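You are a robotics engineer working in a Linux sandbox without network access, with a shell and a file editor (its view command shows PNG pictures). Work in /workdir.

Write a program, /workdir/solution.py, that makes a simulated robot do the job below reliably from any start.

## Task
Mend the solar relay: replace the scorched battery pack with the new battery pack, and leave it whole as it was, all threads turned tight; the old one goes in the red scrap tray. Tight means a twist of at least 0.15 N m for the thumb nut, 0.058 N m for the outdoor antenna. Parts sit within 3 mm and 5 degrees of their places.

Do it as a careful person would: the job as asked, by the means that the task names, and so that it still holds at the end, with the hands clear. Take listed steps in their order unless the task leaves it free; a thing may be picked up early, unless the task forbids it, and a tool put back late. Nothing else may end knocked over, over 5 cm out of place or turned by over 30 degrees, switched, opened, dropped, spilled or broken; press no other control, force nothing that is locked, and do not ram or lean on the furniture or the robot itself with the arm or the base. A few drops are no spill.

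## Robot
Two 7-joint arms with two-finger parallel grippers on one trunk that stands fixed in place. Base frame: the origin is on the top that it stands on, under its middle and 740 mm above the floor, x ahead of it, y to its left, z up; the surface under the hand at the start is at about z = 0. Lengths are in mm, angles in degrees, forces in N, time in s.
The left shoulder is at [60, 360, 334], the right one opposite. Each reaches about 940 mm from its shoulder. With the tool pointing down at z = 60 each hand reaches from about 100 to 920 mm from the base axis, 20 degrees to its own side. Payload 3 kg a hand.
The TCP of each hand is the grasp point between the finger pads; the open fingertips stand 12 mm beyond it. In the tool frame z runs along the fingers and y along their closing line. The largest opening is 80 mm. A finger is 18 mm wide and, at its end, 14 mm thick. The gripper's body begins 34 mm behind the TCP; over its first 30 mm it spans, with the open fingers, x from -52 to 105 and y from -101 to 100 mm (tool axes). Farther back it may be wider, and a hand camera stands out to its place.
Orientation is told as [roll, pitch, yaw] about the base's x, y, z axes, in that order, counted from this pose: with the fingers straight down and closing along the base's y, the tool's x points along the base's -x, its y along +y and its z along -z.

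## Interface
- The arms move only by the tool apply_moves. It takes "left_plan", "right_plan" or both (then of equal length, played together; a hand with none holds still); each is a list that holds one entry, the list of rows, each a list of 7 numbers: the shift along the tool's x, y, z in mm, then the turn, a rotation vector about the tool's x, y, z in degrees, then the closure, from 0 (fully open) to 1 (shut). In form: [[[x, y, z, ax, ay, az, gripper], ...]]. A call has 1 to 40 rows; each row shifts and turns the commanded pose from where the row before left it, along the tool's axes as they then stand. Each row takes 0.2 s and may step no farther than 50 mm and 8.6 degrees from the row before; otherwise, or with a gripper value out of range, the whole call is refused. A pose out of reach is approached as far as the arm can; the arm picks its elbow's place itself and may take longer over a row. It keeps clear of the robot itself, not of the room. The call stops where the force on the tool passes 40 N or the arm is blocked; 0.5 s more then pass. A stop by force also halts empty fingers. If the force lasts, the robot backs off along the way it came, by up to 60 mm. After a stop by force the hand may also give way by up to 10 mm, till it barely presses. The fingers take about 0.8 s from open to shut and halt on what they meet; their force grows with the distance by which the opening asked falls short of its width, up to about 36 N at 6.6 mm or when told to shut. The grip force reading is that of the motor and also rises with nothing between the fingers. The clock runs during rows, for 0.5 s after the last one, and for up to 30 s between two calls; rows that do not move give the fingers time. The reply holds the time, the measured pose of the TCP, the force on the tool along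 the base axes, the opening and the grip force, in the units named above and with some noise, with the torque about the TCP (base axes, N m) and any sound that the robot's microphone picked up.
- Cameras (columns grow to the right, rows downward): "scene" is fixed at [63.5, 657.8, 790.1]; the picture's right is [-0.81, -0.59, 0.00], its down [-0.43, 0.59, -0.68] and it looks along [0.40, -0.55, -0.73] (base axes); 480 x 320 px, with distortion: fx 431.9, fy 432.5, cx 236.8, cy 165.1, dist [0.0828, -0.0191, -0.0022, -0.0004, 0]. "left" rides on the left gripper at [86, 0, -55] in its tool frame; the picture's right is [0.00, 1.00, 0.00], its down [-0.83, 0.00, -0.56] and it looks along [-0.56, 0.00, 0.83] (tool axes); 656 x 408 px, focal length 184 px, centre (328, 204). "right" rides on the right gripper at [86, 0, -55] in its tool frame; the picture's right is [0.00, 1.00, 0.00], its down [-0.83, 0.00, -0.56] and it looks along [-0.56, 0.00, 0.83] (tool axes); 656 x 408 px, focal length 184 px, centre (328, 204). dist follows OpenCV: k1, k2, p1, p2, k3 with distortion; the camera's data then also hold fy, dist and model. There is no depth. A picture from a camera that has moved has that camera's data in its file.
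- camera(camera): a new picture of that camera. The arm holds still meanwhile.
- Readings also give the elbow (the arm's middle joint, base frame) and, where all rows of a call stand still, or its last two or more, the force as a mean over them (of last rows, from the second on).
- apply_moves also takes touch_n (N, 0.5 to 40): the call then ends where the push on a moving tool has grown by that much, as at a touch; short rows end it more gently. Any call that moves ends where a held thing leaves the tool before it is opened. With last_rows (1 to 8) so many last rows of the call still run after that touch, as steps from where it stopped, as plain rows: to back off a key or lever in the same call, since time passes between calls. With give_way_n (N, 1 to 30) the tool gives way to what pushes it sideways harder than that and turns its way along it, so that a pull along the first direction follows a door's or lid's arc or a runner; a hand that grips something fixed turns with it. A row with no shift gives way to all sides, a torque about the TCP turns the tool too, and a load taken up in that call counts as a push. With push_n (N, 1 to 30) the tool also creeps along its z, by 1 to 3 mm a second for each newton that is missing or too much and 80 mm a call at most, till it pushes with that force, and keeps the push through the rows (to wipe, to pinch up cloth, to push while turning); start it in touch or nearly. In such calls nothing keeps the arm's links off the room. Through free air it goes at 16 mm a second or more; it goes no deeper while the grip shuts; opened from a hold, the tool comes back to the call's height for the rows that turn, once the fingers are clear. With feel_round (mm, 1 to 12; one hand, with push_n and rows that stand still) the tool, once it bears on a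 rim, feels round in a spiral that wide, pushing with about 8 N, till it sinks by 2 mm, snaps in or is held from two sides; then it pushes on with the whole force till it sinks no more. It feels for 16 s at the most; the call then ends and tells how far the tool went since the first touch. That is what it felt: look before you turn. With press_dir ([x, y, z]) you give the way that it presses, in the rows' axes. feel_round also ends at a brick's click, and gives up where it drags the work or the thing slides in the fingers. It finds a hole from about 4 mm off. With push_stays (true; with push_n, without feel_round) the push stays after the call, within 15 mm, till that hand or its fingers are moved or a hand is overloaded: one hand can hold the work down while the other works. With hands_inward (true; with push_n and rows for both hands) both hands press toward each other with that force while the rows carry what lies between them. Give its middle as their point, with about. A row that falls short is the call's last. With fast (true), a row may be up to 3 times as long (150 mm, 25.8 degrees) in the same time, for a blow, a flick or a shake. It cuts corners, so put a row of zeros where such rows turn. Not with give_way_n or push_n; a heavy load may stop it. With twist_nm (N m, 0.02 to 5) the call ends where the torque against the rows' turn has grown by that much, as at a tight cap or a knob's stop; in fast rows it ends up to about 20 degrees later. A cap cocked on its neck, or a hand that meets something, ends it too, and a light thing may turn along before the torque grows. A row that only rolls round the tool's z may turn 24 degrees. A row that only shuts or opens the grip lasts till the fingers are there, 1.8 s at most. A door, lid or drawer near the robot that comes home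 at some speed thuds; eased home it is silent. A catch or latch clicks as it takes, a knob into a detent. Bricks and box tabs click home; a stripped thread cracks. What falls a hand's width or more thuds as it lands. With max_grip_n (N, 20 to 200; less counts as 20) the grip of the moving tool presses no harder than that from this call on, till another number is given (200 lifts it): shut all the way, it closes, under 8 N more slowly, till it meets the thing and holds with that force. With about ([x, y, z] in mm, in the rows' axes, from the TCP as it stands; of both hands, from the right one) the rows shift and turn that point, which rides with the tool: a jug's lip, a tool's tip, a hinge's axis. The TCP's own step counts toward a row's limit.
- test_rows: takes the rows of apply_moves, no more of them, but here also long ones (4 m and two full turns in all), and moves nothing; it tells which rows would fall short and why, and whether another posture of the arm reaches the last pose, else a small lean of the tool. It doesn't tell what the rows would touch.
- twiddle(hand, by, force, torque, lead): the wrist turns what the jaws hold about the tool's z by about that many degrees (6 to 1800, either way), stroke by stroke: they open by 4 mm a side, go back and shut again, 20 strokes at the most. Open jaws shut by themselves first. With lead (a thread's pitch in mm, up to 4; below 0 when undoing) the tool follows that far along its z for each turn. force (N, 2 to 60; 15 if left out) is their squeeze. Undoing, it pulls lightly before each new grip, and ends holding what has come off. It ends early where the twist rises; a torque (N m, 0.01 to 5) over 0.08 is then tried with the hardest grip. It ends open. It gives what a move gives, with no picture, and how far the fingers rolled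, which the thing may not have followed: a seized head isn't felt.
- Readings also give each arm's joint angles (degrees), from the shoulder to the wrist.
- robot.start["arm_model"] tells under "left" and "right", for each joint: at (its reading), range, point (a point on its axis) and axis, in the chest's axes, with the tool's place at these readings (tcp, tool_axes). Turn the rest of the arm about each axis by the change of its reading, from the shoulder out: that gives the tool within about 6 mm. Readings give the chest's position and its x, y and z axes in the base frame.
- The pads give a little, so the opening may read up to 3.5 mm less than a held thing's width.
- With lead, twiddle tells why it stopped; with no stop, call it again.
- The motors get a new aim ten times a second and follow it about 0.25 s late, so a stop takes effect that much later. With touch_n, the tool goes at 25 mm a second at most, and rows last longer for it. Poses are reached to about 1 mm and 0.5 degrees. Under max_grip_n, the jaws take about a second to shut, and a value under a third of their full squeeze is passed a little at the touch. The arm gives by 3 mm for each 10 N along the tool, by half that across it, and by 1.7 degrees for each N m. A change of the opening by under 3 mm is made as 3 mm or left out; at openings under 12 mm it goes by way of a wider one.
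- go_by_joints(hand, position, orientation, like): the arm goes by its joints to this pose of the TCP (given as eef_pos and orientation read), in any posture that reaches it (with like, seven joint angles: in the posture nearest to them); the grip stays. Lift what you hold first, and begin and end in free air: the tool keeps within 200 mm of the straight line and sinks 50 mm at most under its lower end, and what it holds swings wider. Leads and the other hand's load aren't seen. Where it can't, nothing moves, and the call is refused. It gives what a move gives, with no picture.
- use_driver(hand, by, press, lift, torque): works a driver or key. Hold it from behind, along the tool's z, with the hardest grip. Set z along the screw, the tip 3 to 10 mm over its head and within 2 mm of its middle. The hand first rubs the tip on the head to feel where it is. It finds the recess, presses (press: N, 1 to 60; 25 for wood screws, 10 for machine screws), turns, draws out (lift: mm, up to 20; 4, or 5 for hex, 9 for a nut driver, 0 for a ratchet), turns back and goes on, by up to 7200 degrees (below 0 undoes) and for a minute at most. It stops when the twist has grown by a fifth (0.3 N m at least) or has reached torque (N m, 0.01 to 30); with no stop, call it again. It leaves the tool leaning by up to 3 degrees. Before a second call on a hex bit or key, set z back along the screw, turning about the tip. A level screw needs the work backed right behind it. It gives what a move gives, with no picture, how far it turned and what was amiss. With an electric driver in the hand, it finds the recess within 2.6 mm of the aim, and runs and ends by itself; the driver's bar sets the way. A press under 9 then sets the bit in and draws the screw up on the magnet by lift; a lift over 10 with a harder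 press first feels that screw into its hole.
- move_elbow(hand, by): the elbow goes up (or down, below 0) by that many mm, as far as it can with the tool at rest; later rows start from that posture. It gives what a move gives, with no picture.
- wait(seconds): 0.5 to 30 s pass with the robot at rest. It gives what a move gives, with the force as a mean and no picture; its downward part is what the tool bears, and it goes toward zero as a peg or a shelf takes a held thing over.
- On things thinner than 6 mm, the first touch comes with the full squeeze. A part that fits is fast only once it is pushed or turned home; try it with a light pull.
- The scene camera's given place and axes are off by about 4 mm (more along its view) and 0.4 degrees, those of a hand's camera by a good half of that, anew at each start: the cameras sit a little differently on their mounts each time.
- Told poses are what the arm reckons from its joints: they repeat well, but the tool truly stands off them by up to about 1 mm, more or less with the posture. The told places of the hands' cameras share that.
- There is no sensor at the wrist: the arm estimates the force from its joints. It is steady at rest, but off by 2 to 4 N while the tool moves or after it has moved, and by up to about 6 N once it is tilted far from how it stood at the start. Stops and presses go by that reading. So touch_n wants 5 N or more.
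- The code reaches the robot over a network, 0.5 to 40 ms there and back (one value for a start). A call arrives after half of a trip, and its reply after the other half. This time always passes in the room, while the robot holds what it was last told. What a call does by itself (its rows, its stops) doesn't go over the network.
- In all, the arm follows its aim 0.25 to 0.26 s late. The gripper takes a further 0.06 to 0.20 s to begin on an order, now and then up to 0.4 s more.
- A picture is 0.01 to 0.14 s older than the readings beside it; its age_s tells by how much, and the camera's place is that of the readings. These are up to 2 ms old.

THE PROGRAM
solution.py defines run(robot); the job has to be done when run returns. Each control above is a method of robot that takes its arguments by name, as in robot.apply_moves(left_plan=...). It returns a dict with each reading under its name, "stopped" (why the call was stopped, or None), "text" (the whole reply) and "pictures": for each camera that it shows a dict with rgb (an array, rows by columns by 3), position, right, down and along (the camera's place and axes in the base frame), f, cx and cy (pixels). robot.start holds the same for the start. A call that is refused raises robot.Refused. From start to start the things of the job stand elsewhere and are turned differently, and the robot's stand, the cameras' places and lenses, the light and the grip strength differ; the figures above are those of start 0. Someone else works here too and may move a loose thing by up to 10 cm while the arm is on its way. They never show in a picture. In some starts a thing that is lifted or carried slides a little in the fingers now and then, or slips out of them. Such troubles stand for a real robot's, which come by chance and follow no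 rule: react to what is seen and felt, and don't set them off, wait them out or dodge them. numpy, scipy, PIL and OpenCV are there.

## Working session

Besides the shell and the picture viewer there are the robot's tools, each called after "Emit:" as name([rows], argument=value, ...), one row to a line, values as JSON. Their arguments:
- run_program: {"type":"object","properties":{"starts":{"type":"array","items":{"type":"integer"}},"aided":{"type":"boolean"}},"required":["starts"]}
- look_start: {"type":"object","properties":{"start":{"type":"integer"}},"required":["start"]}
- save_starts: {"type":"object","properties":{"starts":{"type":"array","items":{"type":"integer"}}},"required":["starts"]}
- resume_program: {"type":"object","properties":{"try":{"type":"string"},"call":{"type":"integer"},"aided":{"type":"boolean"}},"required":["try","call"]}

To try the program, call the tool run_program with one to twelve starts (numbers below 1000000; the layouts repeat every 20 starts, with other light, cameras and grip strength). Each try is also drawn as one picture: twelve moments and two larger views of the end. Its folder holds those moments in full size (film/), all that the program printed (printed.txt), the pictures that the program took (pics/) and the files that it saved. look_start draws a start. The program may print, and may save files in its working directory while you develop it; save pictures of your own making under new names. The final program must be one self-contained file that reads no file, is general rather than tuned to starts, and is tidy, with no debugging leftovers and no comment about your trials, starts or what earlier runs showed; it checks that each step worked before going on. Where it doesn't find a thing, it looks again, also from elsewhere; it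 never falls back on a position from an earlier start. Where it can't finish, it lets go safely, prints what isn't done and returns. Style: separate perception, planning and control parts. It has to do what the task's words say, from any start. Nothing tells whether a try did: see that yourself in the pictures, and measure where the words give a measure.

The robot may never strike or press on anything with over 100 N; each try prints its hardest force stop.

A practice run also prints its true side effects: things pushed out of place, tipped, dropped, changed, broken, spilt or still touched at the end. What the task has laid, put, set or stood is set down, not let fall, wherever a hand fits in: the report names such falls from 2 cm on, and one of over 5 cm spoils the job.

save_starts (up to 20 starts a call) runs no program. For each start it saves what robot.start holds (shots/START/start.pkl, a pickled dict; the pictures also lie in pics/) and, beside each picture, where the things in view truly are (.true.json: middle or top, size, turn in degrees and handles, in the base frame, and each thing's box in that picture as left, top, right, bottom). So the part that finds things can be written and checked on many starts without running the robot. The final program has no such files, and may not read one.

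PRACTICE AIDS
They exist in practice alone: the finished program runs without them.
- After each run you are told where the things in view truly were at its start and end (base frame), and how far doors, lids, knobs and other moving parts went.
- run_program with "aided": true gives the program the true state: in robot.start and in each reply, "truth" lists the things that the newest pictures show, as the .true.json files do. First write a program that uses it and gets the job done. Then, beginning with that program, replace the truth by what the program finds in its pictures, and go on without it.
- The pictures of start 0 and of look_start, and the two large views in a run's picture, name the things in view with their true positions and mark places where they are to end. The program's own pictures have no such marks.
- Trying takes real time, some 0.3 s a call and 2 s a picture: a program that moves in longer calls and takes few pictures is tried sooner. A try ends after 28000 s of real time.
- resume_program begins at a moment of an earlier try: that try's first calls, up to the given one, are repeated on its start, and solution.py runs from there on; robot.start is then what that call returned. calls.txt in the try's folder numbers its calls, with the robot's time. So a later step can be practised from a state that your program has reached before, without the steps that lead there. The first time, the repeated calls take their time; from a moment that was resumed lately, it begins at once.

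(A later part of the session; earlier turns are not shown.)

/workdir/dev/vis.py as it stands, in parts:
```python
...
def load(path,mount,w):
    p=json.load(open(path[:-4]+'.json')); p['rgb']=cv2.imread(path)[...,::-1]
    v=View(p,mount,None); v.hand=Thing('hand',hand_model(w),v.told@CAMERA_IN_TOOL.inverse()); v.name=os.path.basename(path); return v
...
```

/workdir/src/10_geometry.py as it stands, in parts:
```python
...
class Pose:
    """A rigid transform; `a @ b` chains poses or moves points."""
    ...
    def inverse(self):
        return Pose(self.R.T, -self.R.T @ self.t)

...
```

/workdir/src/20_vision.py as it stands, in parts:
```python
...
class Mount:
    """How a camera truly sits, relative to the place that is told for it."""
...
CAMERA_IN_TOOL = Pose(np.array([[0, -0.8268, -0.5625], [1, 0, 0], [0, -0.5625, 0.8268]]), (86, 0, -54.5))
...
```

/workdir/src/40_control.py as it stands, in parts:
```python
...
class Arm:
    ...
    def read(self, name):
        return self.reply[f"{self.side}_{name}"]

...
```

```bash
cd /workdir && cat src/20_vision.py src/22_search.py
```

```text
# =============================================================================
# Perception
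# =============================================================================

WOOD_RGB = np.array([0.61, 0.50, 0.35], np.float32)


def band(value, low, high, soft):
    """1 between low and high, fading to 0 over `soft` on either side."""
    return np.clip(np.minimum(value - low, high - value) / soft + 1, 0, 1)


def balance(rgb):
    """Remove colour cast and exposure, with the table's wood as the reference."""
    image = rgb.astype(np.float32) / 255
    hue, sat, val = cv2.split(cv2.cvtColor(image, cv2.COLOR_RGB2HSV))
    wood = (hue > 24) & (hue < 48) & (sat > 0.33) & (sat < 0.68) & (val > 0.25)
    if wood.mean() < 0.02:
        return image
    return image * (WOOD_RGB / np.median(image[wood], axis=0))


def classify(image):
    """How well each pixel fits each colour class, from 0 to 1."""
    hue, sat, val = cv2.split(cv2.cvtColor(image, cv2.COLOR_RGB2HSV))
    warm = wrap(hue)
    chroma = sat * val
    fit = np.zeros((HAND + 1, *hue.shape), np.float32)
    fit[WOOD] = band(warm, 29, 42, 5) * band(sat, 0.33, 0.55, 0.1) * band(val, 0.33, 9, 0.12)
    fit[GREY] = band(sat, -1, 0.17, 0.12) * band(val, 0.3, 9, 0.12)
    fit[DARK] = band(val, -1, 0.22, 0.12) * band(chroma, -1, 0.06, 0.05)
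    fit[BLUE] = band(hue, 210, 235, 12) * band(sat, 0.5, 9, 0.2) * band(chroma, 0.11, 9, 0.06)
    fit[NAVY] = band(hue, 205, 260, 25) * band(chroma, 0.05, 0.22, 0.04) * band(val, -1, 0.45, 0.15)
    fit[RED] = band(warm, -15, 6, 7) * band(sat, 0.42, 9, 0.17)
    fit[ORANGE] = band(warm, 14, 25, 5) * band(sat, 0.62, 9, 0.1)
    fit[BROWN] = band(warm, 15, 36, 8) * band(sat, 0.2, 0.55, 0.1) * band(val, -1, 0.4, 0.1)
    fit[YELLOW] = band(warm, 36, 55, 8) * band(sat, 0.5, 9, 0.25)
    return fit


class View:
    """One picture of a hand camera, with the hand that blocks part of it."""

    def __init__(self, picture, mount, hand):
        self.image = balance(picture["rgb"])
        self.fit = classify(self.image)
        axes = np.column_stack([picture["right"], picture["down"], picture["along"]])
        self.told = Pose(Rotation.from_matrix(axes).as_matrix(), picture["position"])
        self.focal = picture["f"]
        self.middle = np.array([picture["cx"], picture["cy"]]) - 0.5
        self.size = np.array(self.image.shape[1::-1])
        self.mount, self.hand = mount, hand

    @property
    def camera(self):
        return self.told @ self.mount.error

    def project(self, points):
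        local = self.camera.inverse() @ points
        depth = np.maximum(local[..., 2:], 1.0)
        return local[..., :2] / depth * self.focal + self.middle

    def rays(self, pixels):
        return unit(np.c_[(pixels - self.middle) / self.focal, np.ones(len(pixels))] @ self.camera.R.T)

    def contains(self, pixels, margin=0):
        return ((pixels >= margin) & (pixels <= self.size - 1 - margin)).all(-1)

    def fit_at(self, colours, pixels):
        index = np.clip(np.rint(pixels), 0, self.size - 1).astype(int)
        return self.fit[colours, index[..., 1], index[..., 0]]

    def cast(self, pixels, things):
        """What should show at these pixels: distance, colour class and index of the thing."""
        origin, rays = self.camera.t, self.rays(pixels)
        distance, colour, owner = np.full(len(rays), np.inf), np.full(len(rays), WOOD), np.full(len(rays), -1)
        for index, thing in enumerate([*things, self.hand]):
            start, local = thing.pose.inverse() @ origin, rays @ thing.pose.R
            for solid in thing.model.solids:
                to_centre = solid.centre - start
                near = np.flatnonzero(to_centre @ to_centre - (local @ to_centre) ** 2 < solid.radius ** 2)
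                if not len(near):
                    continue
                reach, face = solid.hit(start, local[near])
                first = reach < distance[near]
                seen = near[first]
                distance[seen], owner[seen] = reach[first], index
                colour[seen] = solid.colour_at(start + local[seen] * reach[first, None], face[first] == 1)
        return distance, colour, owner


class Mount:
    """How a camera truly sits, relative to the place that is told for it."""

    def __init__(self):
        self.error = Pose()

    def vector(self):
        return np.r_[self.error.t, Rotation.from_matrix(self.error.R).as_rotvec(degrees=True)]


def outline(view, things, others):
    """Points where `things` should show a change of colour, with their direction in the picture."""
    parts = []
    for thing in things:
        model = thing.model
        towards = thing.pose.inverse() @ view.camera.t - model.points
        rim = (towards * model.left).sum(1) * (towards * model.right).sum(1) < 0
        parts.append(np.c_[thing.pose @ model.points[rim], model.tangents[rim] @ thing.pose.R.T])
    points, tangents = np.hsplit(np.vstack(parts), 2)
    pixels = view.project(points)
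    along = unit(view.project(points + 0.1 * tangents) - pixels)
    normals = np.c_[along[:, 1], -along[:, 0]]
    keep = view.contains(pixels, 4)
    points, pixels, normals = points[keep], pixels[keep], normals[keep]
    sides = np.vstack([pixels - 0.6 * normals, pixels + 0.6 * normals])
    distance, colour, _ = [a.reshape(2, -1) for a in view.cast(sides, [*things, *others])]
    own = np.linalg.norm(points - view.camera.t, axis=1)
    keep = (distance.min(0) > own * 0.975 - 1) & (colour[0] != colour[1]) & (colour.max(0) != HAND)
    return points[keep], pixels[keep], normals[keep], colour[:, keep]


def trace(view, pixels, normals, colours, reach):
    """Find each expected change of colour along its normal: offset in pixels and confidence."""
    steps = np.arange(-reach - 2.5, reach + 2.75, 0.5)
    line = (pixels[:, None] + steps[:, None] * normals[:, None]).astype(np.float32)
    aside = 0.8 * np.c_[-normals[:, 1], normals[:, 0]].astype(np.float32)[:, None]
    profile = sum(cv2.remap(view.image, line + k * aside, None, cv2.INTER_LINEAR, borderMode=cv2.BORDER_REPLICATE)
                  for k in (-1, 0, 1)) / 3
    change = profile[:, 6:-4] - profile[:, 4:-6]
    grey = change.mean(2, keepdims=True)
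    strength = np.sqrt((grey ** 2).sum(2) + 3 * ((change - grey) ** 2).sum(2))
    lead = view.fit_at(colours[0][:, None], line) - view.fit_at(colours[1][:, None], line)
    right_way = np.clip(lead[:, 2:-8] - lead[:, 8:-2], 0, 1)
    offsets = steps[5:-5]
    peak = np.zeros(strength.shape, bool)
    peak[:, 1:-1] = (strength[:, 1:-1] >= strength[:, :-2]) & (strength[:, 1:-1] > strength[:, 2:])
    merit = peak * right_way * np.minimum(strength / 0.08, 1) * strength ** 0.25
    best = np.clip((merit * np.exp(-0.5 * (offsets / reach) ** 2)).argmax(1), 1, len(offsets) - 2)
    row = np.arange(len(best))
    before, here, after = (strength[row, best + k] for k in (-1, 0, 1))
    shift = np.clip(0.5 * (before - after) / np.minimum(before - 2 * here + after, -1e-6), -0.5, 0.5)
    confidence = (peak * right_way * np.minimum(strength / 0.08, 1))[row, best]
    return offsets[best] + 0.5 * shift, confidence


def sensitivity(view, points, normals, pivot):
    """Pixels along the normals per mm and degree of the thing (base axes) and of the mount."""
    camera = view.camera
    local = camera.inverse() @ points
    slope = np.c_[normals, -(normals * local[:, :2]).sum(1) / local[:, 2]] * (view.focal / local[:, 2:])
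    world = slope @ camera.R.T
    return np.c_[world, np.radians(np.cross(points - pivot, world)), -slope, -np.radians(np.cross(local, slope))]


class Fit:
    """The outcome of fitting: the move that lays the things on the picture, and how well."""

    def __init__(self, things, move, edges, count, area):
        self.move, self.edges, self.count, self.area = move, edges, count, area
        self.things = [thing.at(move @ thing.pose) for thing in things]
        self.pose = self.things[0].pose
        self.quality = edges * area * min(1.0, count / 12)


RESTING = (30, 30, 0.6, 0.15, 0.15, 30)
LOOSELY_RESTING = (30, 30, 2, 1, 1, 30)
FREE = (30, 30, 10, 8, 8, 30)
MOUNT_SPREAD = np.array([2.5, 2.5, 3.0, 0.3, 0.3, 0.3])


def fit_pose(things, views, others=(), spread=RESTING, axes=None, reaches=(7, 4, 2.5, 2), calibrate=False):
    """Move `things` as one body till their outlines lie on the pictures' edges.

    spread: how far the body may be from its pose along and about `axes` (base axes if None).
    calibrate: fit the camera's mount too, which takes views from several sides.
    """
    axes = np.eye(3) if axes is None else axes
    frame = np.kron(np.eye(2), axes)
    firm = np.r_[1 / np.square(spread), 1 / MOUNT_SPREAD ** 2 if calibrate else np.full(6, 1e12)]
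    pivot, state, move = things[0].centre, np.zeros(12), Pose()
    mount = views[0].mount
    if calibrate:
        state[6:] = mount.vector()
    edges = count = 0
    for reach in reaches:
        rows, offsets, trust = [], [], []
        for view in views:
            points, pixels, normals, colours = outline(view, [t.at(move @ t.pose) for t in things], others)
            if len(points):
                offset, confidence = trace(view, pixels, normals, colours, reach)
                rows.append(sensitivity(view, points, normals, move @ pivot))
                offsets.append(offset)
                trust.append(confidence)
        if not rows:
            return Fit(things, move, 0, 0, 0)
        rows, offsets, trust = np.vstack(rows), np.concatenate(offsets), np.concatenate(trust)
        rows[:, :6] = rows[:, :6] @ frame
        count = len(offsets)
        noise = 0.3 * math.sqrt(max(1.0, count / (30 * len(views))))
        step = np.zeros(12)
        for scale in np.geomspace(reach, max(0.5, reach / 5), 6):
            weight = trust / (1 + ((offsets - rows @ step) / scale) ** 2) ** 2 / noise ** 2
            step = np.linalg.solve(rows.T * weight @ rows + np.diag(firm), rows.T @ (weight * offsets) - firm * state)
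        state += step
        R = turn(axes @ state[3:6])
        move = Pose(R, pivot + axes @ state[:3] - R @ pivot)
        if calibrate:
            mount.error = Pose(turn(state[9:]), state[6:9])
        edges = np.mean((np.abs(offsets - rows @ step) < 0.9) & (trust > 0.25))
    return Fit(things, move, edges, count, agreement([t.at(move @ t.pose) for t in things], views, others))


def agreement(things, views, others=()):
    """How well the pictures show the colours that `things` should have, from 0 to 1."""
    total, count = np.zeros(HAND + 1), np.zeros(HAND + 1)
    corners = np.vstack([t.pose @ t.model.corners for t in things])
    for view in views:
        frame = np.clip(view.project(corners), 0, view.size - 1)
        low, high = frame.min(0), frame.max(0)
        step = max(1.0, math.sqrt(np.prod(high - low) / 2500))
        pixels = np.mgrid[low[0]:high[0]:step, low[1]:high[1]:step].reshape(2, -1).T
        _, colour, owner = view.cast(pixels, [*things, *others])
        mine = (owner >= 0) & (owner < len(things)) & (colour < ANY)
        np.add.at(total, colour[mine], view.fit_at(colour[mine], pixels[mine]))
        np.add.at(count, colour[mine], 1)
    weight = np.sqrt(count)
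    return float((total / np.maximum(count, 1)) @ weight / weight.sum()) if count.any() else 0.0


CAMERA_IN_TOOL = Pose(np.array([[0, -0.8268, -0.5625], [1, 0, 0], [0, -0.5625, 0.8268]]), (86, 0, -54.5))


def hand_model(opening):
    """What the gripper hides from its own camera, a little oversize, in the tool frame."""
    solids = [box(HAND, 58, 220, -90, -32, traced=False)]
    for side in (1, -1):
        def cut(z, inner, outer):
            return rect(21, outer - inner, z, 0, side * (opening / 2 + (inner + outer) / 2))
        solids += [Solid(HAND, cut(-10, -1.5, 20), cut(13.5, -1.5, 16), traced=False),
                   Solid(HAND, cut(-26, 14, 38), cut(-8, 2, 20), traced=False),
                   Solid(HAND, cut(-36, 8, 42), cut(-22, 8, 36), traced=False)]
    return Model(solids)


def resting(model, R):
    """The pose in which a model, turned by R, lies on the table with its middle over the origin."""
    corners = model.corners @ R.T
    middle = R @ model.centre
    return Pose(R, (-middle[0], -middle[1], -corners[:, 2].min()))


def probes(things):
    """Sample points for a quick test of a pose: places, normals, colour classes and weights.

    Points with a negative weight lie just outside the outline, where the main colour has to end.
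    """
    random = np.random.default_rng(0)
    points, normals, colours = [], [], []
    solids = [(thing.pose, solid) for thing in things for solid in thing.model.solids]
    areas = [[np.linalg.norm(np.cross(f, np.roll(f, -1, 0)).sum(0)) for f in s.faces] for _, s in solids]
    density = 1500 / sum(map(sum, areas))
    for (pose, solid), sizes in zip(solids, areas):
        for index, (face, normal) in enumerate(zip(solid.faces, solid.normals @ pose.R.T)):
            if normal[2] > -0.3:
                n = random.poisson(sizes[index] * density * (0.4 + max(0, normal[2])))
                local = random.dirichlet(np.full(len(face), 1.5 / len(face)), n) @ face
                local += 0.1 * (face.mean(0) - local)
                points.append(pose @ local)
                normals.append(np.tile(normal, (n, 1)))
                colours.append(solid.colour_at(local, np.full(n, index == 1)))
    points, normals, colours = np.vstack(points), np.vstack(normals), np.concatenate(colours)
    bare = colours < ANY
    for pose, solid in solids:
        bare &= ((pose.inverse() @ (points + 2 * normals)) @ solid.normals.T > solid.offsets).any(1)
    chosen, weights = [], []
    for colour in np.unique(colours[bare]):
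        own = random.permutation(np.flatnonzero(bare & (colours == colour)))
        chosen += list(own[:24])
        weights += [len(own) ** 0.3 / len(own[:24])] * len(own[:24])
    body = things[0].pose @ things[0].model.corners
    angles = np.arange(12) * np.pi / 6
    outward = np.c_[np.cos(angles), np.sin(angles), np.zeros(12)]
    planes = ConvexHull(body[:, :2]).equations
    slope = outward[:, :2] @ planes[:, :2].T
    reach = np.where(slope > 1e-6, -planes[:, 2] / np.maximum(slope, 1e-6), np.inf).min(1)
    foot = outward * (reach + 4 + 0.06 * things[0].model.radius)[:, None]
    return (np.vstack([points[chosen], foot, foot + (0, 0, body[:, 2].max())]),
            np.vstack([normals[chosen], outward, -outward]),
            np.r_[colours[chosen], np.full(24, things[0].model.colour)], np.r_[weights, np.full(24, -1.0)])


def usable_pixels(view, others, colour):
    """Mask of the pixels that show neither the hand nor a known thing that could be mistaken."""
    columns, rows = view.size // 4
    pixels = np.mgrid[:rows, :columns][::-1].reshape(2, -1).T * 4 + 1.5
    _, colours, owner = view.cast(pixels, others)
    printed = [i for i, thing in enumerate(others) if thing.model is LEAFLET]
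    hidden = (colours == HAND) | (colours == colour) | np.isin(owner, printed)
    mask = cv2.erode((~hidden).reshape(rows, columns).astype(np.uint8), np.ones((2, 2), np.uint8))
    return cv2.resize(mask, tuple(int(n) for n in view.size), interpolation=cv2.INTER_NEAREST) > 0


def look_up(view, layer, points):
    """Values of a per-pixel layer where these points show; 0 outside the picture."""
    pixels = view.project(points)
    index = np.clip(np.rint(pixels), 0, view.size - 1).astype(int)
    return layer[index[..., 1], index[..., 0]] * view.contains(pixels)


def quick_scores(probe, places, yaw, views, masks):
    """How well the sample points match the pictures at each place, for one yaw."""
    points, normals, colours, weights = probe
    R = turn([0, 0, yaw]).T
    points, normals = (places[:, None] + points @ R).astype(np.float32), normals @ R
    total, seen = np.zeros(len(places)), np.zeros(len(places))
    for view, mask in zip(views, masks):
        facing = ((view.camera.t - points) * normals).sum(-1) > 0
        valid = facing & look_up(view, mask, points)
        match = view.fit_at(colours, view.project(points)) * valid
        inner, outer = np.maximum(weights, 0), np.maximum(-weights, 0)
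        share = (valid @ inner) / np.maximum(facing @ inner, 1e-6)
        score = match @ inner / np.maximum(valid @ inner, 1e-6) - 0.6 * (match @ outer) / np.maximum(valid @ outer, 1)
        total += score * share ** 2
        seen += share ** 2
    return total / (seen + 0.3)


def search(things, views, others, region, turns=(np.eye(3),), floor=None, tries=5):
    """Look for `things`, one rigid body, anywhere in a region (x0, x1, y0, y1).

    turns: the ways it may lie. floor: gives the height of what it would lie on. Returns the best Fit or None.
    """
    model = things[0].model
    step = max(3.5, model.radius / 10)
    grid = np.mgrid[region[0]:region[1]:step, region[2]:region[3]:step].reshape(2, -1).T
    grid = np.c_[grid, floor(grid) if floor else np.zeros(len(grid))]
    masks = [usable_pixels(view, others, model.colour) for view in views]
    blurred = [cv2.blur(view.fit[model.colour] * mask, (5, 5)) for view, mask in zip(views, masks)]
    guesses = []
    for R in turns:
        lying = resting(model, R).shifted(z=things[0].pose.t[2] if len(things) > 1 else 0)
        body = [t.at(lying @ things[0].pose.inverse() @ t.pose) for t in things]
        probe = probes(body)
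        main = probe[0][(probe[2] == model.colour) & (probe[3] > 0)]
        spots = grid[:, None] + (main[:8] - main.mean(0)) * 0.3 + main.mean(0)
        hits = sum(look_up(view, layer, spots).mean(1) for view, layer in zip(views, blurred))
        chances = sum(look_up(view, mask, spots).mean(1) for view, mask in zip(views, masks))
        likely = np.argsort(-hits / (chances + 0.3))[:1200]
        places = grid[likely[(hits / (chances + 0.3))[likely] > 0.12]]
        if not len(places):
            continue
        period = model.period if R[2, 2] > 0.9 else 360
        yaws = np.arange(0, max(period, 1), 10)
        scores = np.array([quick_scores(probe, places, yaw, views, masks) for yaw in yaws])
        for _ in range(tries):
            i, j = np.unravel_index(scores.argmax(), scores.shape)
            close = places[j] + np.mgrid[-2:3, -2:3, :1].reshape(3, -1).T * step / 3
            fine = {yaw: quick_scores(probe, close, yaw, views, masks) for yaw in yaws[i] + np.arange(-6, 7, 3)}
            yaw = max(fine, key=lambda y: fine[y].max())
            place = Pose.flat(*close[fine[yaw].argmax()], yaw)
            guesses.append((fine[yaw].max(), [t.at(place @ t.pose) for t in body]))
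            near = np.linalg.norm(places - places[j], axis=1) < 0.6 * model.radius
            scores[np.ix_(np.abs(wrap(yaws - yaws[i], period or 360)) < 45, near)] = -1
    guesses.sort(key=lambda guess: -guess[0])
    fits = [fit_pose(body, views, others, LOOSELY_RESTING, reaches=(6, 4, 3, 2))
            for score, body in guesses[:tries + len(turns)] if score > 0.6 * guesses[0][0] > 0]
    return max(fits, key=lambda fit: fit.quality, default=None)
```

```bash
cd /workdir && cat src/30_planning.py src/40_control.py dev/s1.py dev/wrap.py dev/vis.py dev/t4.py
```

```text
# =============================================================================
# Planning
# =============================================================================
# A stance is a pose of the tool as (x, y, z, yaw, lean about its x, lean about its y).
# Its yaw is not wrapped: it tells how far the wrist is wound.

DOWN = np.diag([-1.0, 1.0, -1.0])


def upright(x, y, z, yaw):
    return np.array([x, y, z, yaw, 0.0, 0.0])


def changed(stance, z=None, yaw=None):
    return np.r_[stance[:2], stance[2] if z is None else z, stance[3] if yaw is None else yaw, stance[4:]]


def tool_pose(stance):
    return Pose(turn([0, 0, stance[3]]) @ DOWN @ turn([stance[4], stance[5], 0]), stance[:3])


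def stance_of(pose, near_yaw):
    down = -pose.R[2]
    axis = np.cross(down, (0, 0, 1))
    lean = unit(axis) * math.degrees(math.atan2(np.linalg.norm(axis), down[2]))
    yaw = Pose(pose.R @ turn(lean).T @ DOWN).yaw
    return np.r_[pose.t, near_yaw + wrap(yaw - near_yaw), lean[:2]]


def between(start, goal, step):
    """Stances from start to goal, close enough for one row each."""
    gap = np.asarray(goal) - start
    n = max(1, math.ceil(np.linalg.norm(gap[:3]) / step), math.ceil(np.linalg.norm(gap[3:]) / 8.2))
    return list(np.linspace(start, goal, n + 1)[1:])


class Reach:
    """Where one arm works well with the tool pointing down."""

    NEAR, FAR = 320, 770
    WRIST = (-190, 100)

    def __init__(self, side):
        self.sign = 1 if side == "left" else -1
        self.shoulder = np.array([60.0, 360.0 * self.sign])
        self.rest = upright(280, 670 * self.sign, 380, 50 * self.sign)

    def distance(self, place):
        return np.linalg.norm(np.asarray(place)[..., :2] - self.shoulder, axis=-1)

    def bearing(self, place):
        way = np.asarray(place)[..., :2] - self.shoulder
        return np.degrees(np.arctan2(way[..., 1], way[..., 0]))

    def yaw_at(self, place, wrist):
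        return self.bearing(place) + self.sign * wrist

    def wrist_for(self, place, yaw):
        """The wrist angle for a yaw, wound to lie nearest to the middle of its range."""
        middle = sum(self.WRIST) / 2
        return middle + wrap(self.sign * (yaw - self.bearing(place)) - middle)


# =============================================================================
# Control
# =============================================================================

class Arm:
    """One arm. It keeps the commanded pose, to which the rows are relative."""

    def __init__(self, robot, side):
        self.robot, self.side, self.reply = robot, side, robot.start
        self.reach = Reach(side)
        self.mount = Mount()
        self.opening = self.width
        self.stance = stance_of(self.measured, self.reach.yaw_at(self.read("eef_pos"), self.read("joint angles")[6]))
        self.commanded = self.measured

    def read(self, name):
        return self.reply[f"{self.side}_{name}"]

    @property
    def measured(self):
        R = Rotation.from_euler("xyz", self.read("orientation"), degrees=True).as_matrix()
        return Pose(R @ DOWN, self.read("eef_pos"))

    @property
    def width(self):
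        return self.read("grip_width")

    def look(self):
        picture = self.robot.camera(camera=self.side)["pictures"][self.side]
        return View(picture, self.mount, Thing("hand", hand_model(self.width), self.measured))

    def _row(self, stance):
        goal, R = tool_pose(stance), self.commanded.R
        shift = np.round(R.T @ (goal.t - self.commanded.t), 1)
        spin = np.round(Rotation.from_matrix(R.T @ goal.R).as_rotvec(degrees=True), 2)
        self.commanded, self.stance = self.commanded @ Pose(turn(spin), shift), np.array(stance, float)
        return [*map(float, shift), *map(float, spin), float(np.clip(1 - self.opening / 80, 0, 1))]

    def _resume(self, stances):
        """After a stop, take up the commanded pose where the arm has got to."""
        if "row's line" in (self.reply["stopped"] or ""):
            way = unit(stances[-1][:3] - stances[0][:3])
            self.stance = np.r_[stances[0][:3] + way * ((self.measured.t - stances[0][:3]) @ way), stances[-1][3:]]
        else:
            guesses = [stance_of(self.measured, stance[3]) for stance in stances]
            joint = self.read("joint angles")[6]
            self.stance = min(guesses, key=lambda s: abs(s[3] - self.reach.yaw_at(s, joint)))
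        self.commanded = tool_pose(self.stance)

    def play(self, stances, **guards):
        """Pass through the stances, one row each. True if a stop ended the move early."""
        for first in range(0, len(stances), 40):
            part = [self.stance] + list(stances[first:first + 40])
            rows = [self._row(stance) for stance in part[1:]]
            self.reply = self.robot.apply_moves(**{f"{self.side}_plan": [rows]}, **guards)
            if self.reply["stopped"]:
                self._resume(part)
                if "left the tool" in self.reply["stopped"]:
                    raise Lost()
                return True
        return False

    def move(self, goal, step=40.0, still=0, **guards):
        """Go straight to a stance."""
        return self.play(between(self.stance, goal, step) + [goal] * still, **guards)

    def move_z(self, z, step=40.0, still=0, **guards):
        return self.move(changed(self.stance, z=z), step, still, **guards)

    def grip(self, opening, force=200):
        self.opening = opening
        self.play([self.stance], max_grip_n=force)

    def roll(self, angle, pitch=0.0, rows_first=0, **guards):
        """Turn about the tool's axis, clockwise from above, sinking by `pitch` a turn."""
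        goal = changed(self.stance, z=self.stance[2] - pitch * angle / 360, yaw=self.stance[3] - angle)
        steps = np.linspace(self.stance, goal, math.ceil(abs(angle) / 23) + 1)
        return self.play([self.stance] * rows_first + list(steps[1:]), **guards)


def run(robot):
    L,R=Arm(robot,'left'),Arm(robot,'right')
    for a in (L,R): a.move_z(max(360,a.stance[2]))
    L.move(L.reach.rest)
    for st in ((400,-120,340,-55),(400,0,340,0),(400,150,340,80),(330,0,340,190)):
        R.move(upright(*st),still=1); v=R.look(); log('K',R.measured.inverse()@v.told.t)
    t=[t for t in PROXY.truth if t['name']=='relay base'][0]; c=t['centre']
    if L.reach.distance(c)>R.reach.distance(c):
        R.move(changed(R.stance,yaw=0)); R.move(R.reach.rest); a=L; a.move(upright(420,200,340,0)); a.move(upright(c[0],c[1],340,a.reach.yaw_at(c,0)))
    else: a=R; a.move(upright(c[0],c[1],340,a.reach.yaw_at(c,-180)))
    for w,z in ((-180,300),(-90,200),(0,300),(90,200)):
        a.move(upright(c[0],c[1],z,a.reach.yaw_at(c,w)),still=1); v=a.look(); log('K',a.measured.inverse()@v.told.t)


# ---- development only ----
import pickle as _pk, time as _tm
_LOG = open('log.txt', 'w')
def log(*a):
    print(*[np.round(x, 1).tolist() if isinstance(x, np.ndarray) else round(float(x), 2) if isinstance(x, (float, np.floating)) else x for x in a], file=_LOG); _LOG.flush()
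class _Proxy:
    def __init__(s, r):
        s.r = r; s.start = r.start; s.Refused = r.Refused; s.n = 0; s.last = r.start; s.truth = r.start.get('truth', []); s.pics = []
    def __getattr__(s, name):
        f = getattr(s.r, name)
        def call(**k):
            rep = f(**k); s.n += 1
            if 'truth' in rep: s.truth = rep['truth']
            if name == 'camera':
                h = k['camera']; p = rep['pictures'][h]
                s.pics.append(dict(n=s.n, side=h, position=list(p['position']), truth=rep.get('truth'), pos=s.last.get(h+'_eef_pos'), ori=s.last.get(h+'_orientation'), w=s.last.get(h+'_grip_width')))
                _pk.dump(s.pics, open('pics.pkl', 'wb')); log(f'#{s.n} pic {h}')
            elif name != 'test_rows':
                s.last = rep
                h = k.get('hand') or ('left' if 'left_plan' in k else 'right' if 'right_plan' in k else getattr(s, 'h', 'right')); s.h = h
                ex = [x[:200].replace("the force on the tool changed by as much as was asked; the commanded pose now lies on the row's line, as far along as the tool got", 'TOUCH') for x in rep['text'].split('\n') if not x.startswith(('clock', 'left_', 'right_', 'chest', 'left joints', 'right joints'))]
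                log(f'#{s.n}', name[:2], h[0], rep['clock'], *rep[h+'_eef_pos'], '|', *rep[h+'_orientation'], 'F', *rep.get(h+'_mean force', rep[h+'_contact_force']), 'T', rep[h+'_wrist_torque'][2], 'w', rep[h+'_grip_width'], 'J', round(rep[h+'_joint angles'][6]), *[f'{a[:5]}={b}' for a, b in k.items() if 'plan' not in a and a != 'hand'], *ex)
            return rep
        return call
_run = run
def run(robot):
    global PROXY
    PROXY = _Proxy(robot)
    _run(PROXY)
import json,glob,sys,os
import numpy as np, cv2
G=globals()
for f in ('00_head','10_geometry','15_models','20_vision','22_search'): exec(open(f'/workdir/src/{f}.py').read(),G)
def load(path,mount,w):
    p=json.load(open(path[:-4]+'.json')); p['rgb']=cv2.imread(path)[...,::-1]
    v=View(p,mount,None); v.hand=Thing('hand',hand_model(w),v.told@CAMERA_IN_TOOL.inverse()); v.name=os.path.basename(path); return v
def draw(v,things,others=(),s=3,pad=15,crop=True,hand=False):
    im=cv2.resize((np.clip(v.image,0,1)*255).astype(np.uint8),None,fx=s,fy=s,interpolation=cv2.INTER_CUBIC)
    pts,pix,nr,col=outline(v,things,others)
    if hand:
        g=np.mgrid[0:656:3,0:408:3].reshape(2,-1).T.astype(float); c=v.cast(g,[])[1]
        for q in g[c==HAND]: cv2.circle(im,tuple(((q+.5)*s).astype(int)),1,(255,0,255),-1)
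    if len(pix):
        off,conf=trace(v,pix,nr,col,2.5)
        for q,o,c in zip(pix,off,conf):
            cv2.circle(im,tuple(np.rint(((q+.5)*s-.5)*16).astype(int)),18,(0,255,0) if abs(o)<.9 and c>.25 else (255,0,255) if c>.25 else (0,255,255),-1,cv2.LINE_AA,4)
    if crop:
        c=np.clip(v.project(np.vstack([t.pose@t.model.corners for t in things])),0,v.size-1)
        lo=np.maximum(c.min(0)-pad,0).astype(int)*s; hi=(c.max(0)+pad).astype(int)*s
        im=im[lo[1]:hi[1],lo[0]:hi[0]]
    return np.ascontiguousarray(im[::-1,::-1])
def sheet(ims,out='/workdir/pics/m.png',W=1400,H=None):
    if H: ims=[cv2.resize(i,None,fx=min(H/i.shape[0],W/i.shape[1]),fy=min(H/i.shape[0],W/i.shape[1]),interpolation=cv2.INTER_AREA) for i in ims]
    x=y=h=0; pl=[]
    for i in ims:
        if x+i.shape[1]>W and x: x=0; y+=h; h=0
        pl.append((x,y)); x+=i.shape[1]+3; h=max(h,i.shape[0]+3)
    S=np.zeros((y+h,max(a+i.shape[1] for (a,b),i in zip(pl,ims)),3),np.uint8)
    for (a,b),i in zip(pl,ims): S[b:b+i.shape[0],a:a+i.shape[1]]=i
    cv2.imwrite(out,S[...,::-1])
def ortho(v,pose,z,lx,ly,s=6):
    X,Y=np.meshgrid(np.arange(-lx*s/2,lx*s/2)/s,-np.arange(-ly*s/2,ly*s/2)/s)
    px=v.project(pose@np.stack([X,Y,np.full(X.shape,z)],-1)).astype(np.float32)
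    im=(np.clip(cv2.remap(v.image,px,None,cv2.INTER_CUBIC),0,1)*255).astype(np.uint8)
    for k in range(-int(lx/20)*10,int(lx/2)+1,10):
        for j in range(-int(ly/20)*10,int(ly/2)+1,10): cv2.circle(im,(int(lx*s/2+k*s),int(ly*s/2-j*s)),3 if k==0 or j==0 else 1,(0,255,0),-1)
    return im
exec(open('dev/vis.py').read())
import time,pickle
np.set_printoptions(precision=1,suppress=True)
F=Pose.flat
def closed(R): return [Thing('cover',COVER,R@F(0,0,10)),Thing('base',BASE,R)]+[Thing('nut',NUT,R@F(x,y,67)) for x,y in STUDS]+[Thing('a',ANTENNA,R@F(*POST,67))]
ims=[]
for s in (0,2,7,10,16,2047,31416,900010,5,13):
    vs=[load(f'shots/{s}/pics/000_{h}.png',Mount(),80) for h in ('left','right')]
    tr={}
    for c in ('scene','left','right'):
        for t in json.load(open(f'shots/{s}/pics/000_{c}.true.json'))['things']:
            if 'centre' in t: tr[t['name']]=t
    oth=[]; out=str(s)
    for name,T,reg in (('leaflet',[Thing('l',LEAFLET,Pose())],(400,850,-450,450)),('relay base',closed(Pose()),(80,650,-400,450)),('new battery pack',[Thing('n',NEW_PACK,Pose())],(50,750,-500,600)),('red scrap tray',[Thing('t',TRAY,Pose())],(50,750,-500,600))):
        t0=time.time(); f=search(T,vs,oth,reg)
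        if f is None: out+=f' | {name[:5]} none'; continue
        t=tr.get(name); e=(f.pose.t[:2]-t['centre'][:2],round(wrap(f.pose.yaw-t['yaw'],T[0].model.period),1)) if t else ('?','')
        out+=f' | {name[:5]} {e[0]} {e[1]} q{f.quality:.2f} {time.time()-t0:.1f}s'
        if f.quality>.25: oth+=[x.at(f.move@x.pose) for x in f.things]
    print(out)
    if s in (0,7,5,13): ims.append(draw(vs[1],oth,s=2,crop=False))
sheet(ims,H=420)
a=pickle.load(open('shots/7/start.pkl','rb')); print(a['arm_model']['left'].keys() if isinstance(a['arm_model']['left'],dict) else '', str(a['arm_model']['left'])[:500])
```

```bash
cd /workdir && ls runs/021_start7 runs/021_start7/pics && cat runs/021_start7/log.txt && cat runs/021_start1/log.txt && python3 -c "
import pickle
p=pickle.load(open('runs/021_start1/pics.pkl','rb'))
for t in p[1]['truth']: print(t)
"
```

```text
runs/021_start7:
calls.txt
film
film.png
log.txt
pics
pics.pkl
printed.txt
solution.py

runs/021_start7/pics:
000_left.json
000_left.png
000_right.json
000_right.png
000_scene.json
000_scene.png
006_right.json
006_right.png
008_right.json
008_right.png
011_right.json
011_right.png
013_right.json
013_right.png
022_left.json
022_left.png
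024_left.json
024_left.png
027_left.json
027_left.png
029_left.json
029_left.png
#1 ap l 0.9 521.1 -36.4 360.4 | 0.0 0.0 -0.1 F 0.3 0.5 -2.1 T -0.1 w 80.1 J 41
#2 ap r 1.8 478.9 -470.7 360.5 | 0.0 -0.1 -0.1 F -0.4 1.6 -0.2 T -0.02 w 80.1 J -15
#3 ap l 6.3 279.1 670.2 379.6 | -0.1 0.3 50.0 F -1.2 -0.1 -1.4 T -0.01 w 80.1 J 18
#4 ap r 9.1 399.5 -119.6 339.9 | 0.1 0.1 -55.0 F -0.5 0.8 0.6 T 0.11 w 80.1 J 73
#5 pic right
K [84.8, 0.2, -54.2]
#6 ap r 11.2 400.1 -0.1 340.3 | -0.2 0.0 0.1 F -0.3 0.2 -0.2 T -0.09 w 80.1 J 39
#7 pic right
K [85.5, -0.6, -54.0]
#8 ap r 14.0 400.0 150.3 340.0 | -0.1 -0.3 80.1 F -2.3 0.3 0.3 T 0.07 w 80.1 J -14
#9 pic right
K [86.1, -0.5, -54.5]
#10 ap r 17.5 330.1 -0.2 339.9 | -0.1 0.0 -169.7 F -1.5 1.5 -0.7 T -0.07 w 80.1 J -150
#11 pic right
K [86.1, 0.4, -54.1]
#12 ap r 22.8 329.7 -0.2 339.5 | -0.2 -0.2 -0.2 F -1.5 2.2 0.8 T 0.01 w 80.1 J 18
#13 ap r 26.7 279.1 -670.3 380.0 | 0.2 0.1 -49.9 F -0.8 1.0 -0.4 T -0.01 w 80.1 J -7
#14 ap l 29.8 419.4 199.3 340.2 | 0.1 0.0 0.0 F -0.8 0.8 -0.9 T 0.07 w 80.1 J 27
#15 ap l 32.5 261.3 -135.4 340.4 | 0.2 0.0 -67.8 F -0.7 0.5 -1.2 T 0.02 w 80.1 J 0
#16 ap l 37.6 261.8 -135.2 299.7 | 0.1 0.2 112.0 F -0.1 1.4 0.0 T 0.09 w 80.1 J -180
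#17 pic left
K [86.5, 0.7, -54.4]
#18 ap l 40.6 262.1 -135.1 200.0 | -0.1 0.1 -157.8 F -0.7 -0.4 -0.6 T 0.05 w 80.1 J -89
#19 pic left
K [84.9, 0.8, -54.4]
#20 ap l 43.5 261.6 -135.1 299.9 | -0.1 -0.3 -67.7 F -1.3 0.7 -1.3 T -0.02 w 80.1 J 0
#21 pic left
K [85.0, -0.7, -54.2]
#22 ap l 46.5 262.0 -135.5 200.0 | 0.0 0.1 22.1 F -1.2 0.4 -0.8 T 0.09 w 80.1 J 91
#23 pic left
K [86.5, -1.1, -54.3]
#1 ap l 1.2 514.9 430.5 360.1 | 0.0 0.0 -0.1 F -0.5 2.1 -0.2 T -0.09 w 80.1 J -9
#2 ap r 2.2 643.5 -147.6 360.3 | 0.0 -0.1 0.0 F -0.3 0.4 -0.4 T 0.05 w 80.1 J 21
#3 ap l 5.3 279.9 669.7 380.7 | -0.1 -0.2 49.9 F 1.3 0.7 0.7 T -0.03 w 80.1 J 4
#4 ap r 7.4 399.7 -120.2 338.8 | 0.0 0.1 -55.1 F -1.4 0.6 0.5 T -0.05 w 80.1 J 85
#5 pic right
K [86.2, 0.3, -54.3]
#6 ap r 9.6 399.5 0.5 339.3 | -0.2 -0.1 0.1 F -0.5 -0.2 0.3 T -0.11 w 80.1 J 44
#7 pic right
K [85.9, 0.6, -54.3]
#8 ap r 12.4 399.6 150.8 339.8 | 0.1 0.2 79.9 F -1.1 0.0 -0.5 T 0.08 w 80.1 J -20
#9 pic right
K [85.9, 0.4, -54.0]
#10 ap r 16.0 329.8 0.3 339.2 | -0.2 0.0 -170.1 F -1.7 1.5 0.4 T 0.03 w 80.1 J -141
#11 pic right
K [85.2, -0.5, -54.1]
#12 ap r 18.1 226.4 111.3 338.6 | 0.1 -0.2 -109.6 F -1.5 1.4 0.9 T 0.04 w 80.1 J -182
#13 ap r 19.1 226.4 111.3 299.9 | 0.1 0.0 -109.3 F -1.6 -0.1 1.0 T 0.06 w 80.1 J -182
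#14 pic right
K [86.0, -0.4, -54.3]
#15 ap r 22.1 226.9 111.5 199.1 | 0.2 0.2 160.4 F -1.6 2.5 0.9 T 0.2 w 80.1 J -88
#16 pic right
K [85.1, -0.1, -54.1]
#17 ap r 25.0 226.7 111.2 299.4 | 0.0 0.0 70.3 F -0.9 0.4 0.5 T 0.02 w 80.1 J -2
#18 pic right
K [85.4, 0.3, -54.4]
#19 ap r 28.0 227.3 111.5 199.9 | -0.2 -0.1 -19.7 F -2.8 0.5 1.4 T 0.1 w 80.1 J 92
#20 pic right
K [85.9, 0.2, -54.0]
{'name': 'relay base', 'centre': [227.0, 111.0, 38.0], 'size': [184.0, 100.0, 76.0], 'yaw': -117.0, 'tilt': 0, 'foot_top_z': [0.0, 76.0]}
{'name': 'solar cover', 'centre': [227.0, 111.0, 47.0], 'size': [180.0, 96.0, 75.0], 'yaw': -117.0, 'tilt': 0, 'foot_top_z': [10.0, 85.0]}
{'name': 'new battery pack', 'centre': [385.0, 22.0, 10.0], 'size': [68.0, 38.0, 20.0], 'yaw': -90.0, 'tilt': 0, 'foot_top_z': [0.0, 20.0]}
{'name': 'thumb nut', 'centre': [247.0, 150.0, 75.0], 'size': [25.0, 25.0, 16.0], 'yaw': -117.0, 'tilt': 0, 'foot_top_z': [67.0, 83.0]}
{'name': 'thumb nut', 'centre': [207.0, 71.0, 75.0], 'size': [25.0, 25.0, 16.0], 'yaw': -117.0, 'tilt': 0, 'foot_top_z': [67.0, 83.0]}
{'name': 'outdoor antenna', 'centre': [282.0, 161.0, 115.0], 'size': [15.0, 15.0, 96.0], 'yaw': -117.0, 'tilt': 0, 'foot_top_z': [67.0, 163.0]}
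{'name': 'red scrap tray', 'top': [351.0, -181.0, 4.0], 'size': [130.0, 90.0], 'yaw': -125.0}
{'name': 'leaflet', 'centre': [623.0, 146.0, 133.0], 'size': [420.0, 193.0, 265.0], 'yaw': -81.0, 'tilt': 0, 'foot_top_z': [0.0, 265.0]}
{'name': 'red scrap tray', 'centre': [351.0, -181.0, 12.0], 'size': [140.0, 100.0, 24.0], 'yaw': -125.0, 'tilt': 0, 'foot_top_z': [0.0, 24.0]}
```

```bash
cd /workdir && cat > dev/t5.py <<'EOF'
exec(open('dev/vis.py').read())
import pickle
np.set_printoptions(precision=2,suppress=True)
DOWN=np.diag([-1.,1,-1])
for s in (1,7,12):
    d=f'runs/021_start{s}'; P=pickle.load(open(d+'/pics.pkl','rb')); fs=sorted(f for f in glob.glob(d+'/pics/*.png') if not os.path.basename(f).startswith('000'))
    for p,f in zip(P,fs):
        j=json.load(open(f[:-4]+'.json'))
        v=load(f,Mount(),80); T=v.hand.pose
        M=Pose(Rotation.from_euler('xyz',p['ori'],degrees=True).as_matrix()@DOWN,p['pos'])
        K=M.inverse()@v.told
        print(s,os.path.basename(f),'meas',M.t,'fromcam',T.t,'K',K.t,'rot',Rotation.from_matrix(K.R@CAMERA_IN_TOOL.R.T).as_rotvec(degrees=True),'eul',Rotation.from_matrix(T.R@DOWN).as_euler('xyz',degrees=True),p['ori'],j.get('age_s'))
print(j)
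EOF
python3 dev/t5.py
```

```text
1 006_right.png meas [ 399.7 -120.2  338.8] fromcam [ 399.91 -119.81  338.64] K [ 86.2    0.32 -54.35] rot [-0.01  0.   -0.04] eul [  0.01   0.1  -55.06] [0.0, 0.1, -55.1] 0.029
1 008_right.png meas [399.5   0.5 339.3] fromcam [399.58   1.1  339.02] K [ 85.9    0.56 -54.25] rot [-0.02  0.02 -0.02] eul [-0.18 -0.08  0.12] [-0.2, -0.1, 0.1] 0.044
1 011_right.png meas [399.6 150.8 339.8] fromcam [399.21 150.97 339.26] K [ 85.87   0.37 -54.  ] rot [ 0.02  0.03 -0.04] eul [ 0.08  0.23 79.94] [0.1, 0.2, 79.9] 0.033
1 013_right.png meas [329.8   0.3 339.2] fromcam [329.     0.62 338.75] K [ 85.23  -0.54 -54.1 ] rot [-0.02  0.04 -0.05] eul [  -0.18    0.04 -170.05] [-0.2, 0.0, -170.1] 0.033
1 017_right.png meas [226.4 111.3 299.9] fromcam [226.04 111.36 299.72] K [ 85.95  -0.44 -54.3 ] rot [-0.03 -0.02 -0.04] eul [   0.13   -0.02 -109.26] [0.1, 0.0, -109.3] 0.041
1 019_right.png meas [226.9 111.5 199.1] fromcam [226.07 111.81 198.68] K [ 85.11  -0.11 -54.1 ] rot [-0.02  0.01 -0.06] eul [  0.22   0.21 160.46] [0.2, 0.2, 160.4] 0.043
1 022_right.png meas [226.7 111.2 299.4] fromcam [226.58 111.85 299.27] K [ 85.41   0.33 -54.4 ] rot [ 0.05  0.02 -0.04] eul [-0.05  0.02 70.34] [0.0, 0.0, 70.3] 0.055
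1 024_right.png meas [227.3 111.5 199.9] fromcam [227.55 111.67 199.4 ] K [ 85.85   0.16 -53.95] rot [ 0.02 -0.03 -0.07] eul [ -0.22  -0.13 -19.63] [-0.2, -0.1, -19.7] 0.023
7 006_right.png meas [ 399.5 -119.6  339.9] fromcam [ 400.19 -120.44  339.44] K [ 84.84   0.23 -54.15] rot [0.03 0.07 0.08] eul [  0.07   0.17 -55.08] [0.1, 0.1, -55.0] 0.026
7 008_right.png meas [400.1  -0.1 340.3] fromcam [400.55  -0.8  339.72] K [ 85.5   -0.64 -54.  ] rot [-0.02  0.05  0.05] eul [-0.18  0.05  0.05] [-0.2, 0.0, 0.1] 0.045
7 011_right.png meas [400.  150.3 340. ] fromcam [400.41 150.02 339.85] K [ 86.14  -0.46 -54.45] rot [-0.07  0.07  0.04] eul [-0.03 -0.23 80.06] [-0.1, -0.3, 80.1] 0.051
7 013_right.png meas [330.1  -0.2 339.9] fromcam [330.22  -0.49 339.55] K [ 86.1    0.41 -54.1 ] rot [-0.05 -0.03  0.1 ] eul [  -0.05   -0.03 -169.8 ] [-0.1, 0.0, -169.7] 0.036
7 022_left.png meas [ 261.8 -135.2  299.7] fromcam [ 261.4  -135.85  299.62] K [ 86.46   0.65 -54.4 ] rot [-0.03 -0.01  0.05] eul [  0.13   0.19 111.95] [0.1, 0.2, 112.0] 0.049
7 024_left.png meas [ 262.1 -135.1  200. ] fromcam [ 261.33 -136.16  199.93] K [ 84.93   0.83 -54.35] rot [ 0.   -0.06  0.09] eul [  -0.1     0.04 -157.89] [-0.1, 0.1, -157.8] 0.045
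7 027_left.png meas [ 261.6 -135.1  299.9] fromcam [ 261.31 -136.26  299.61] K [ 85.02  -0.67 -54.24] rot [0.04 0.03 0.  ] eul [ -0.14  -0.27 -67.7 ] [-0.1, -0.3, -67.7] 0.041
7 029_left.png meas [ 262.  -135.5  200. ] fromcam [ 261.94 -136.67  199.77] K [ 86.45  -1.09 -54.35] rot [-0.06  0.05  0.02] eul [ 0.06  0.15 22.08] [0.0, 0.1, 22.1] 0.046
12 006_right.png meas [ 400.2 -120.4  340. ] fromcam [ 400.05 -120.24  339.69] K [ 86.27  -0.07 -54.1 ] rot [ 0.06 -0.06 -0.06] eul [ -0.16  -0.26 -55.24] [-0.1, -0.2, -55.3] 0.038
12 008_right.png meas [400.    0.7 340. ] fromcam [400.26   0.86 339.44] K [ 85.7    0.26 -54.  ] rot [0.03 0.04 0.05] eul [-0.23  0.04 -0.15] [-0.2, 0.0, -0.1] 0.028
12 011_right.png meas [400.  150.3 339.8] fromcam [399.48 151.1  339.69] K [ 85.23   0.67 -54.5 ] rot [0.   0.07 0.01] eul [-0.3   0.07 80.09] [-0.3, 0.0, 80.1] 0.042
12 013_right.png meas [329.8  -0.1 340.1] fromcam [329.01   0.21 340.  ] K [ 85.28  -0.44 -54.4 ] rot [-0.01 -0.    0.  ] eul [  -0.09   -0.   -169.9 ] [-0.1, 0.0, -169.9] 0.038
12 017_right.png meas [280.   53.6 299.7] fromcam [279.35  53.81 299.46] K [ 85.92  -0.66 -54.2 ] rot [ 0.04 -0.04 -0.02] eul [   0.26   -0.04 -118.28] [0.3, 0.0, -118.3] 0.049
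12 019_right.png meas [280.3  54.2 199.6] fromcam [280.03  54.93 199.4 ] K [ 85.36  -0.53 -54.4 ] rot [-0.06  0.06  0.03] eul [ -0.04   0.26 151.97] [-0.1, 0.2, 152.0] 0.03
12 022_right.png meas [279.9  54.  299.3] fromcam [279.83  54.73 299.2 ] K [ 85.36   0.41 -54.45] rot [ 0.03  0.04 -0.01] eul [ 0.07 -0.06 62.01] [0.1, -0.1, 62.0] 0.035
12 024_right.png meas [280.1  53.7 200.1] fromcam [280.03  53.81 199.6 ] K [ 86.12   0.13 -54.  ] rot [ 0.09 -0.   -0.01] eul [ -0.09  -0.2  -28.19] [0.0, -0.2, -28.2] 0.04
{'position': [204.1, 94.6, 253.8], 'right': [0.4723, 0.8814, -0.0017], 'down': [0.7274, -0.3888, 0.5654], 'along': [0.4977, -0.2682, -0.8248], 'f': 183.8, 'cx': 328.0, 'cy': 204.0, 'age_s': 0.04}
```

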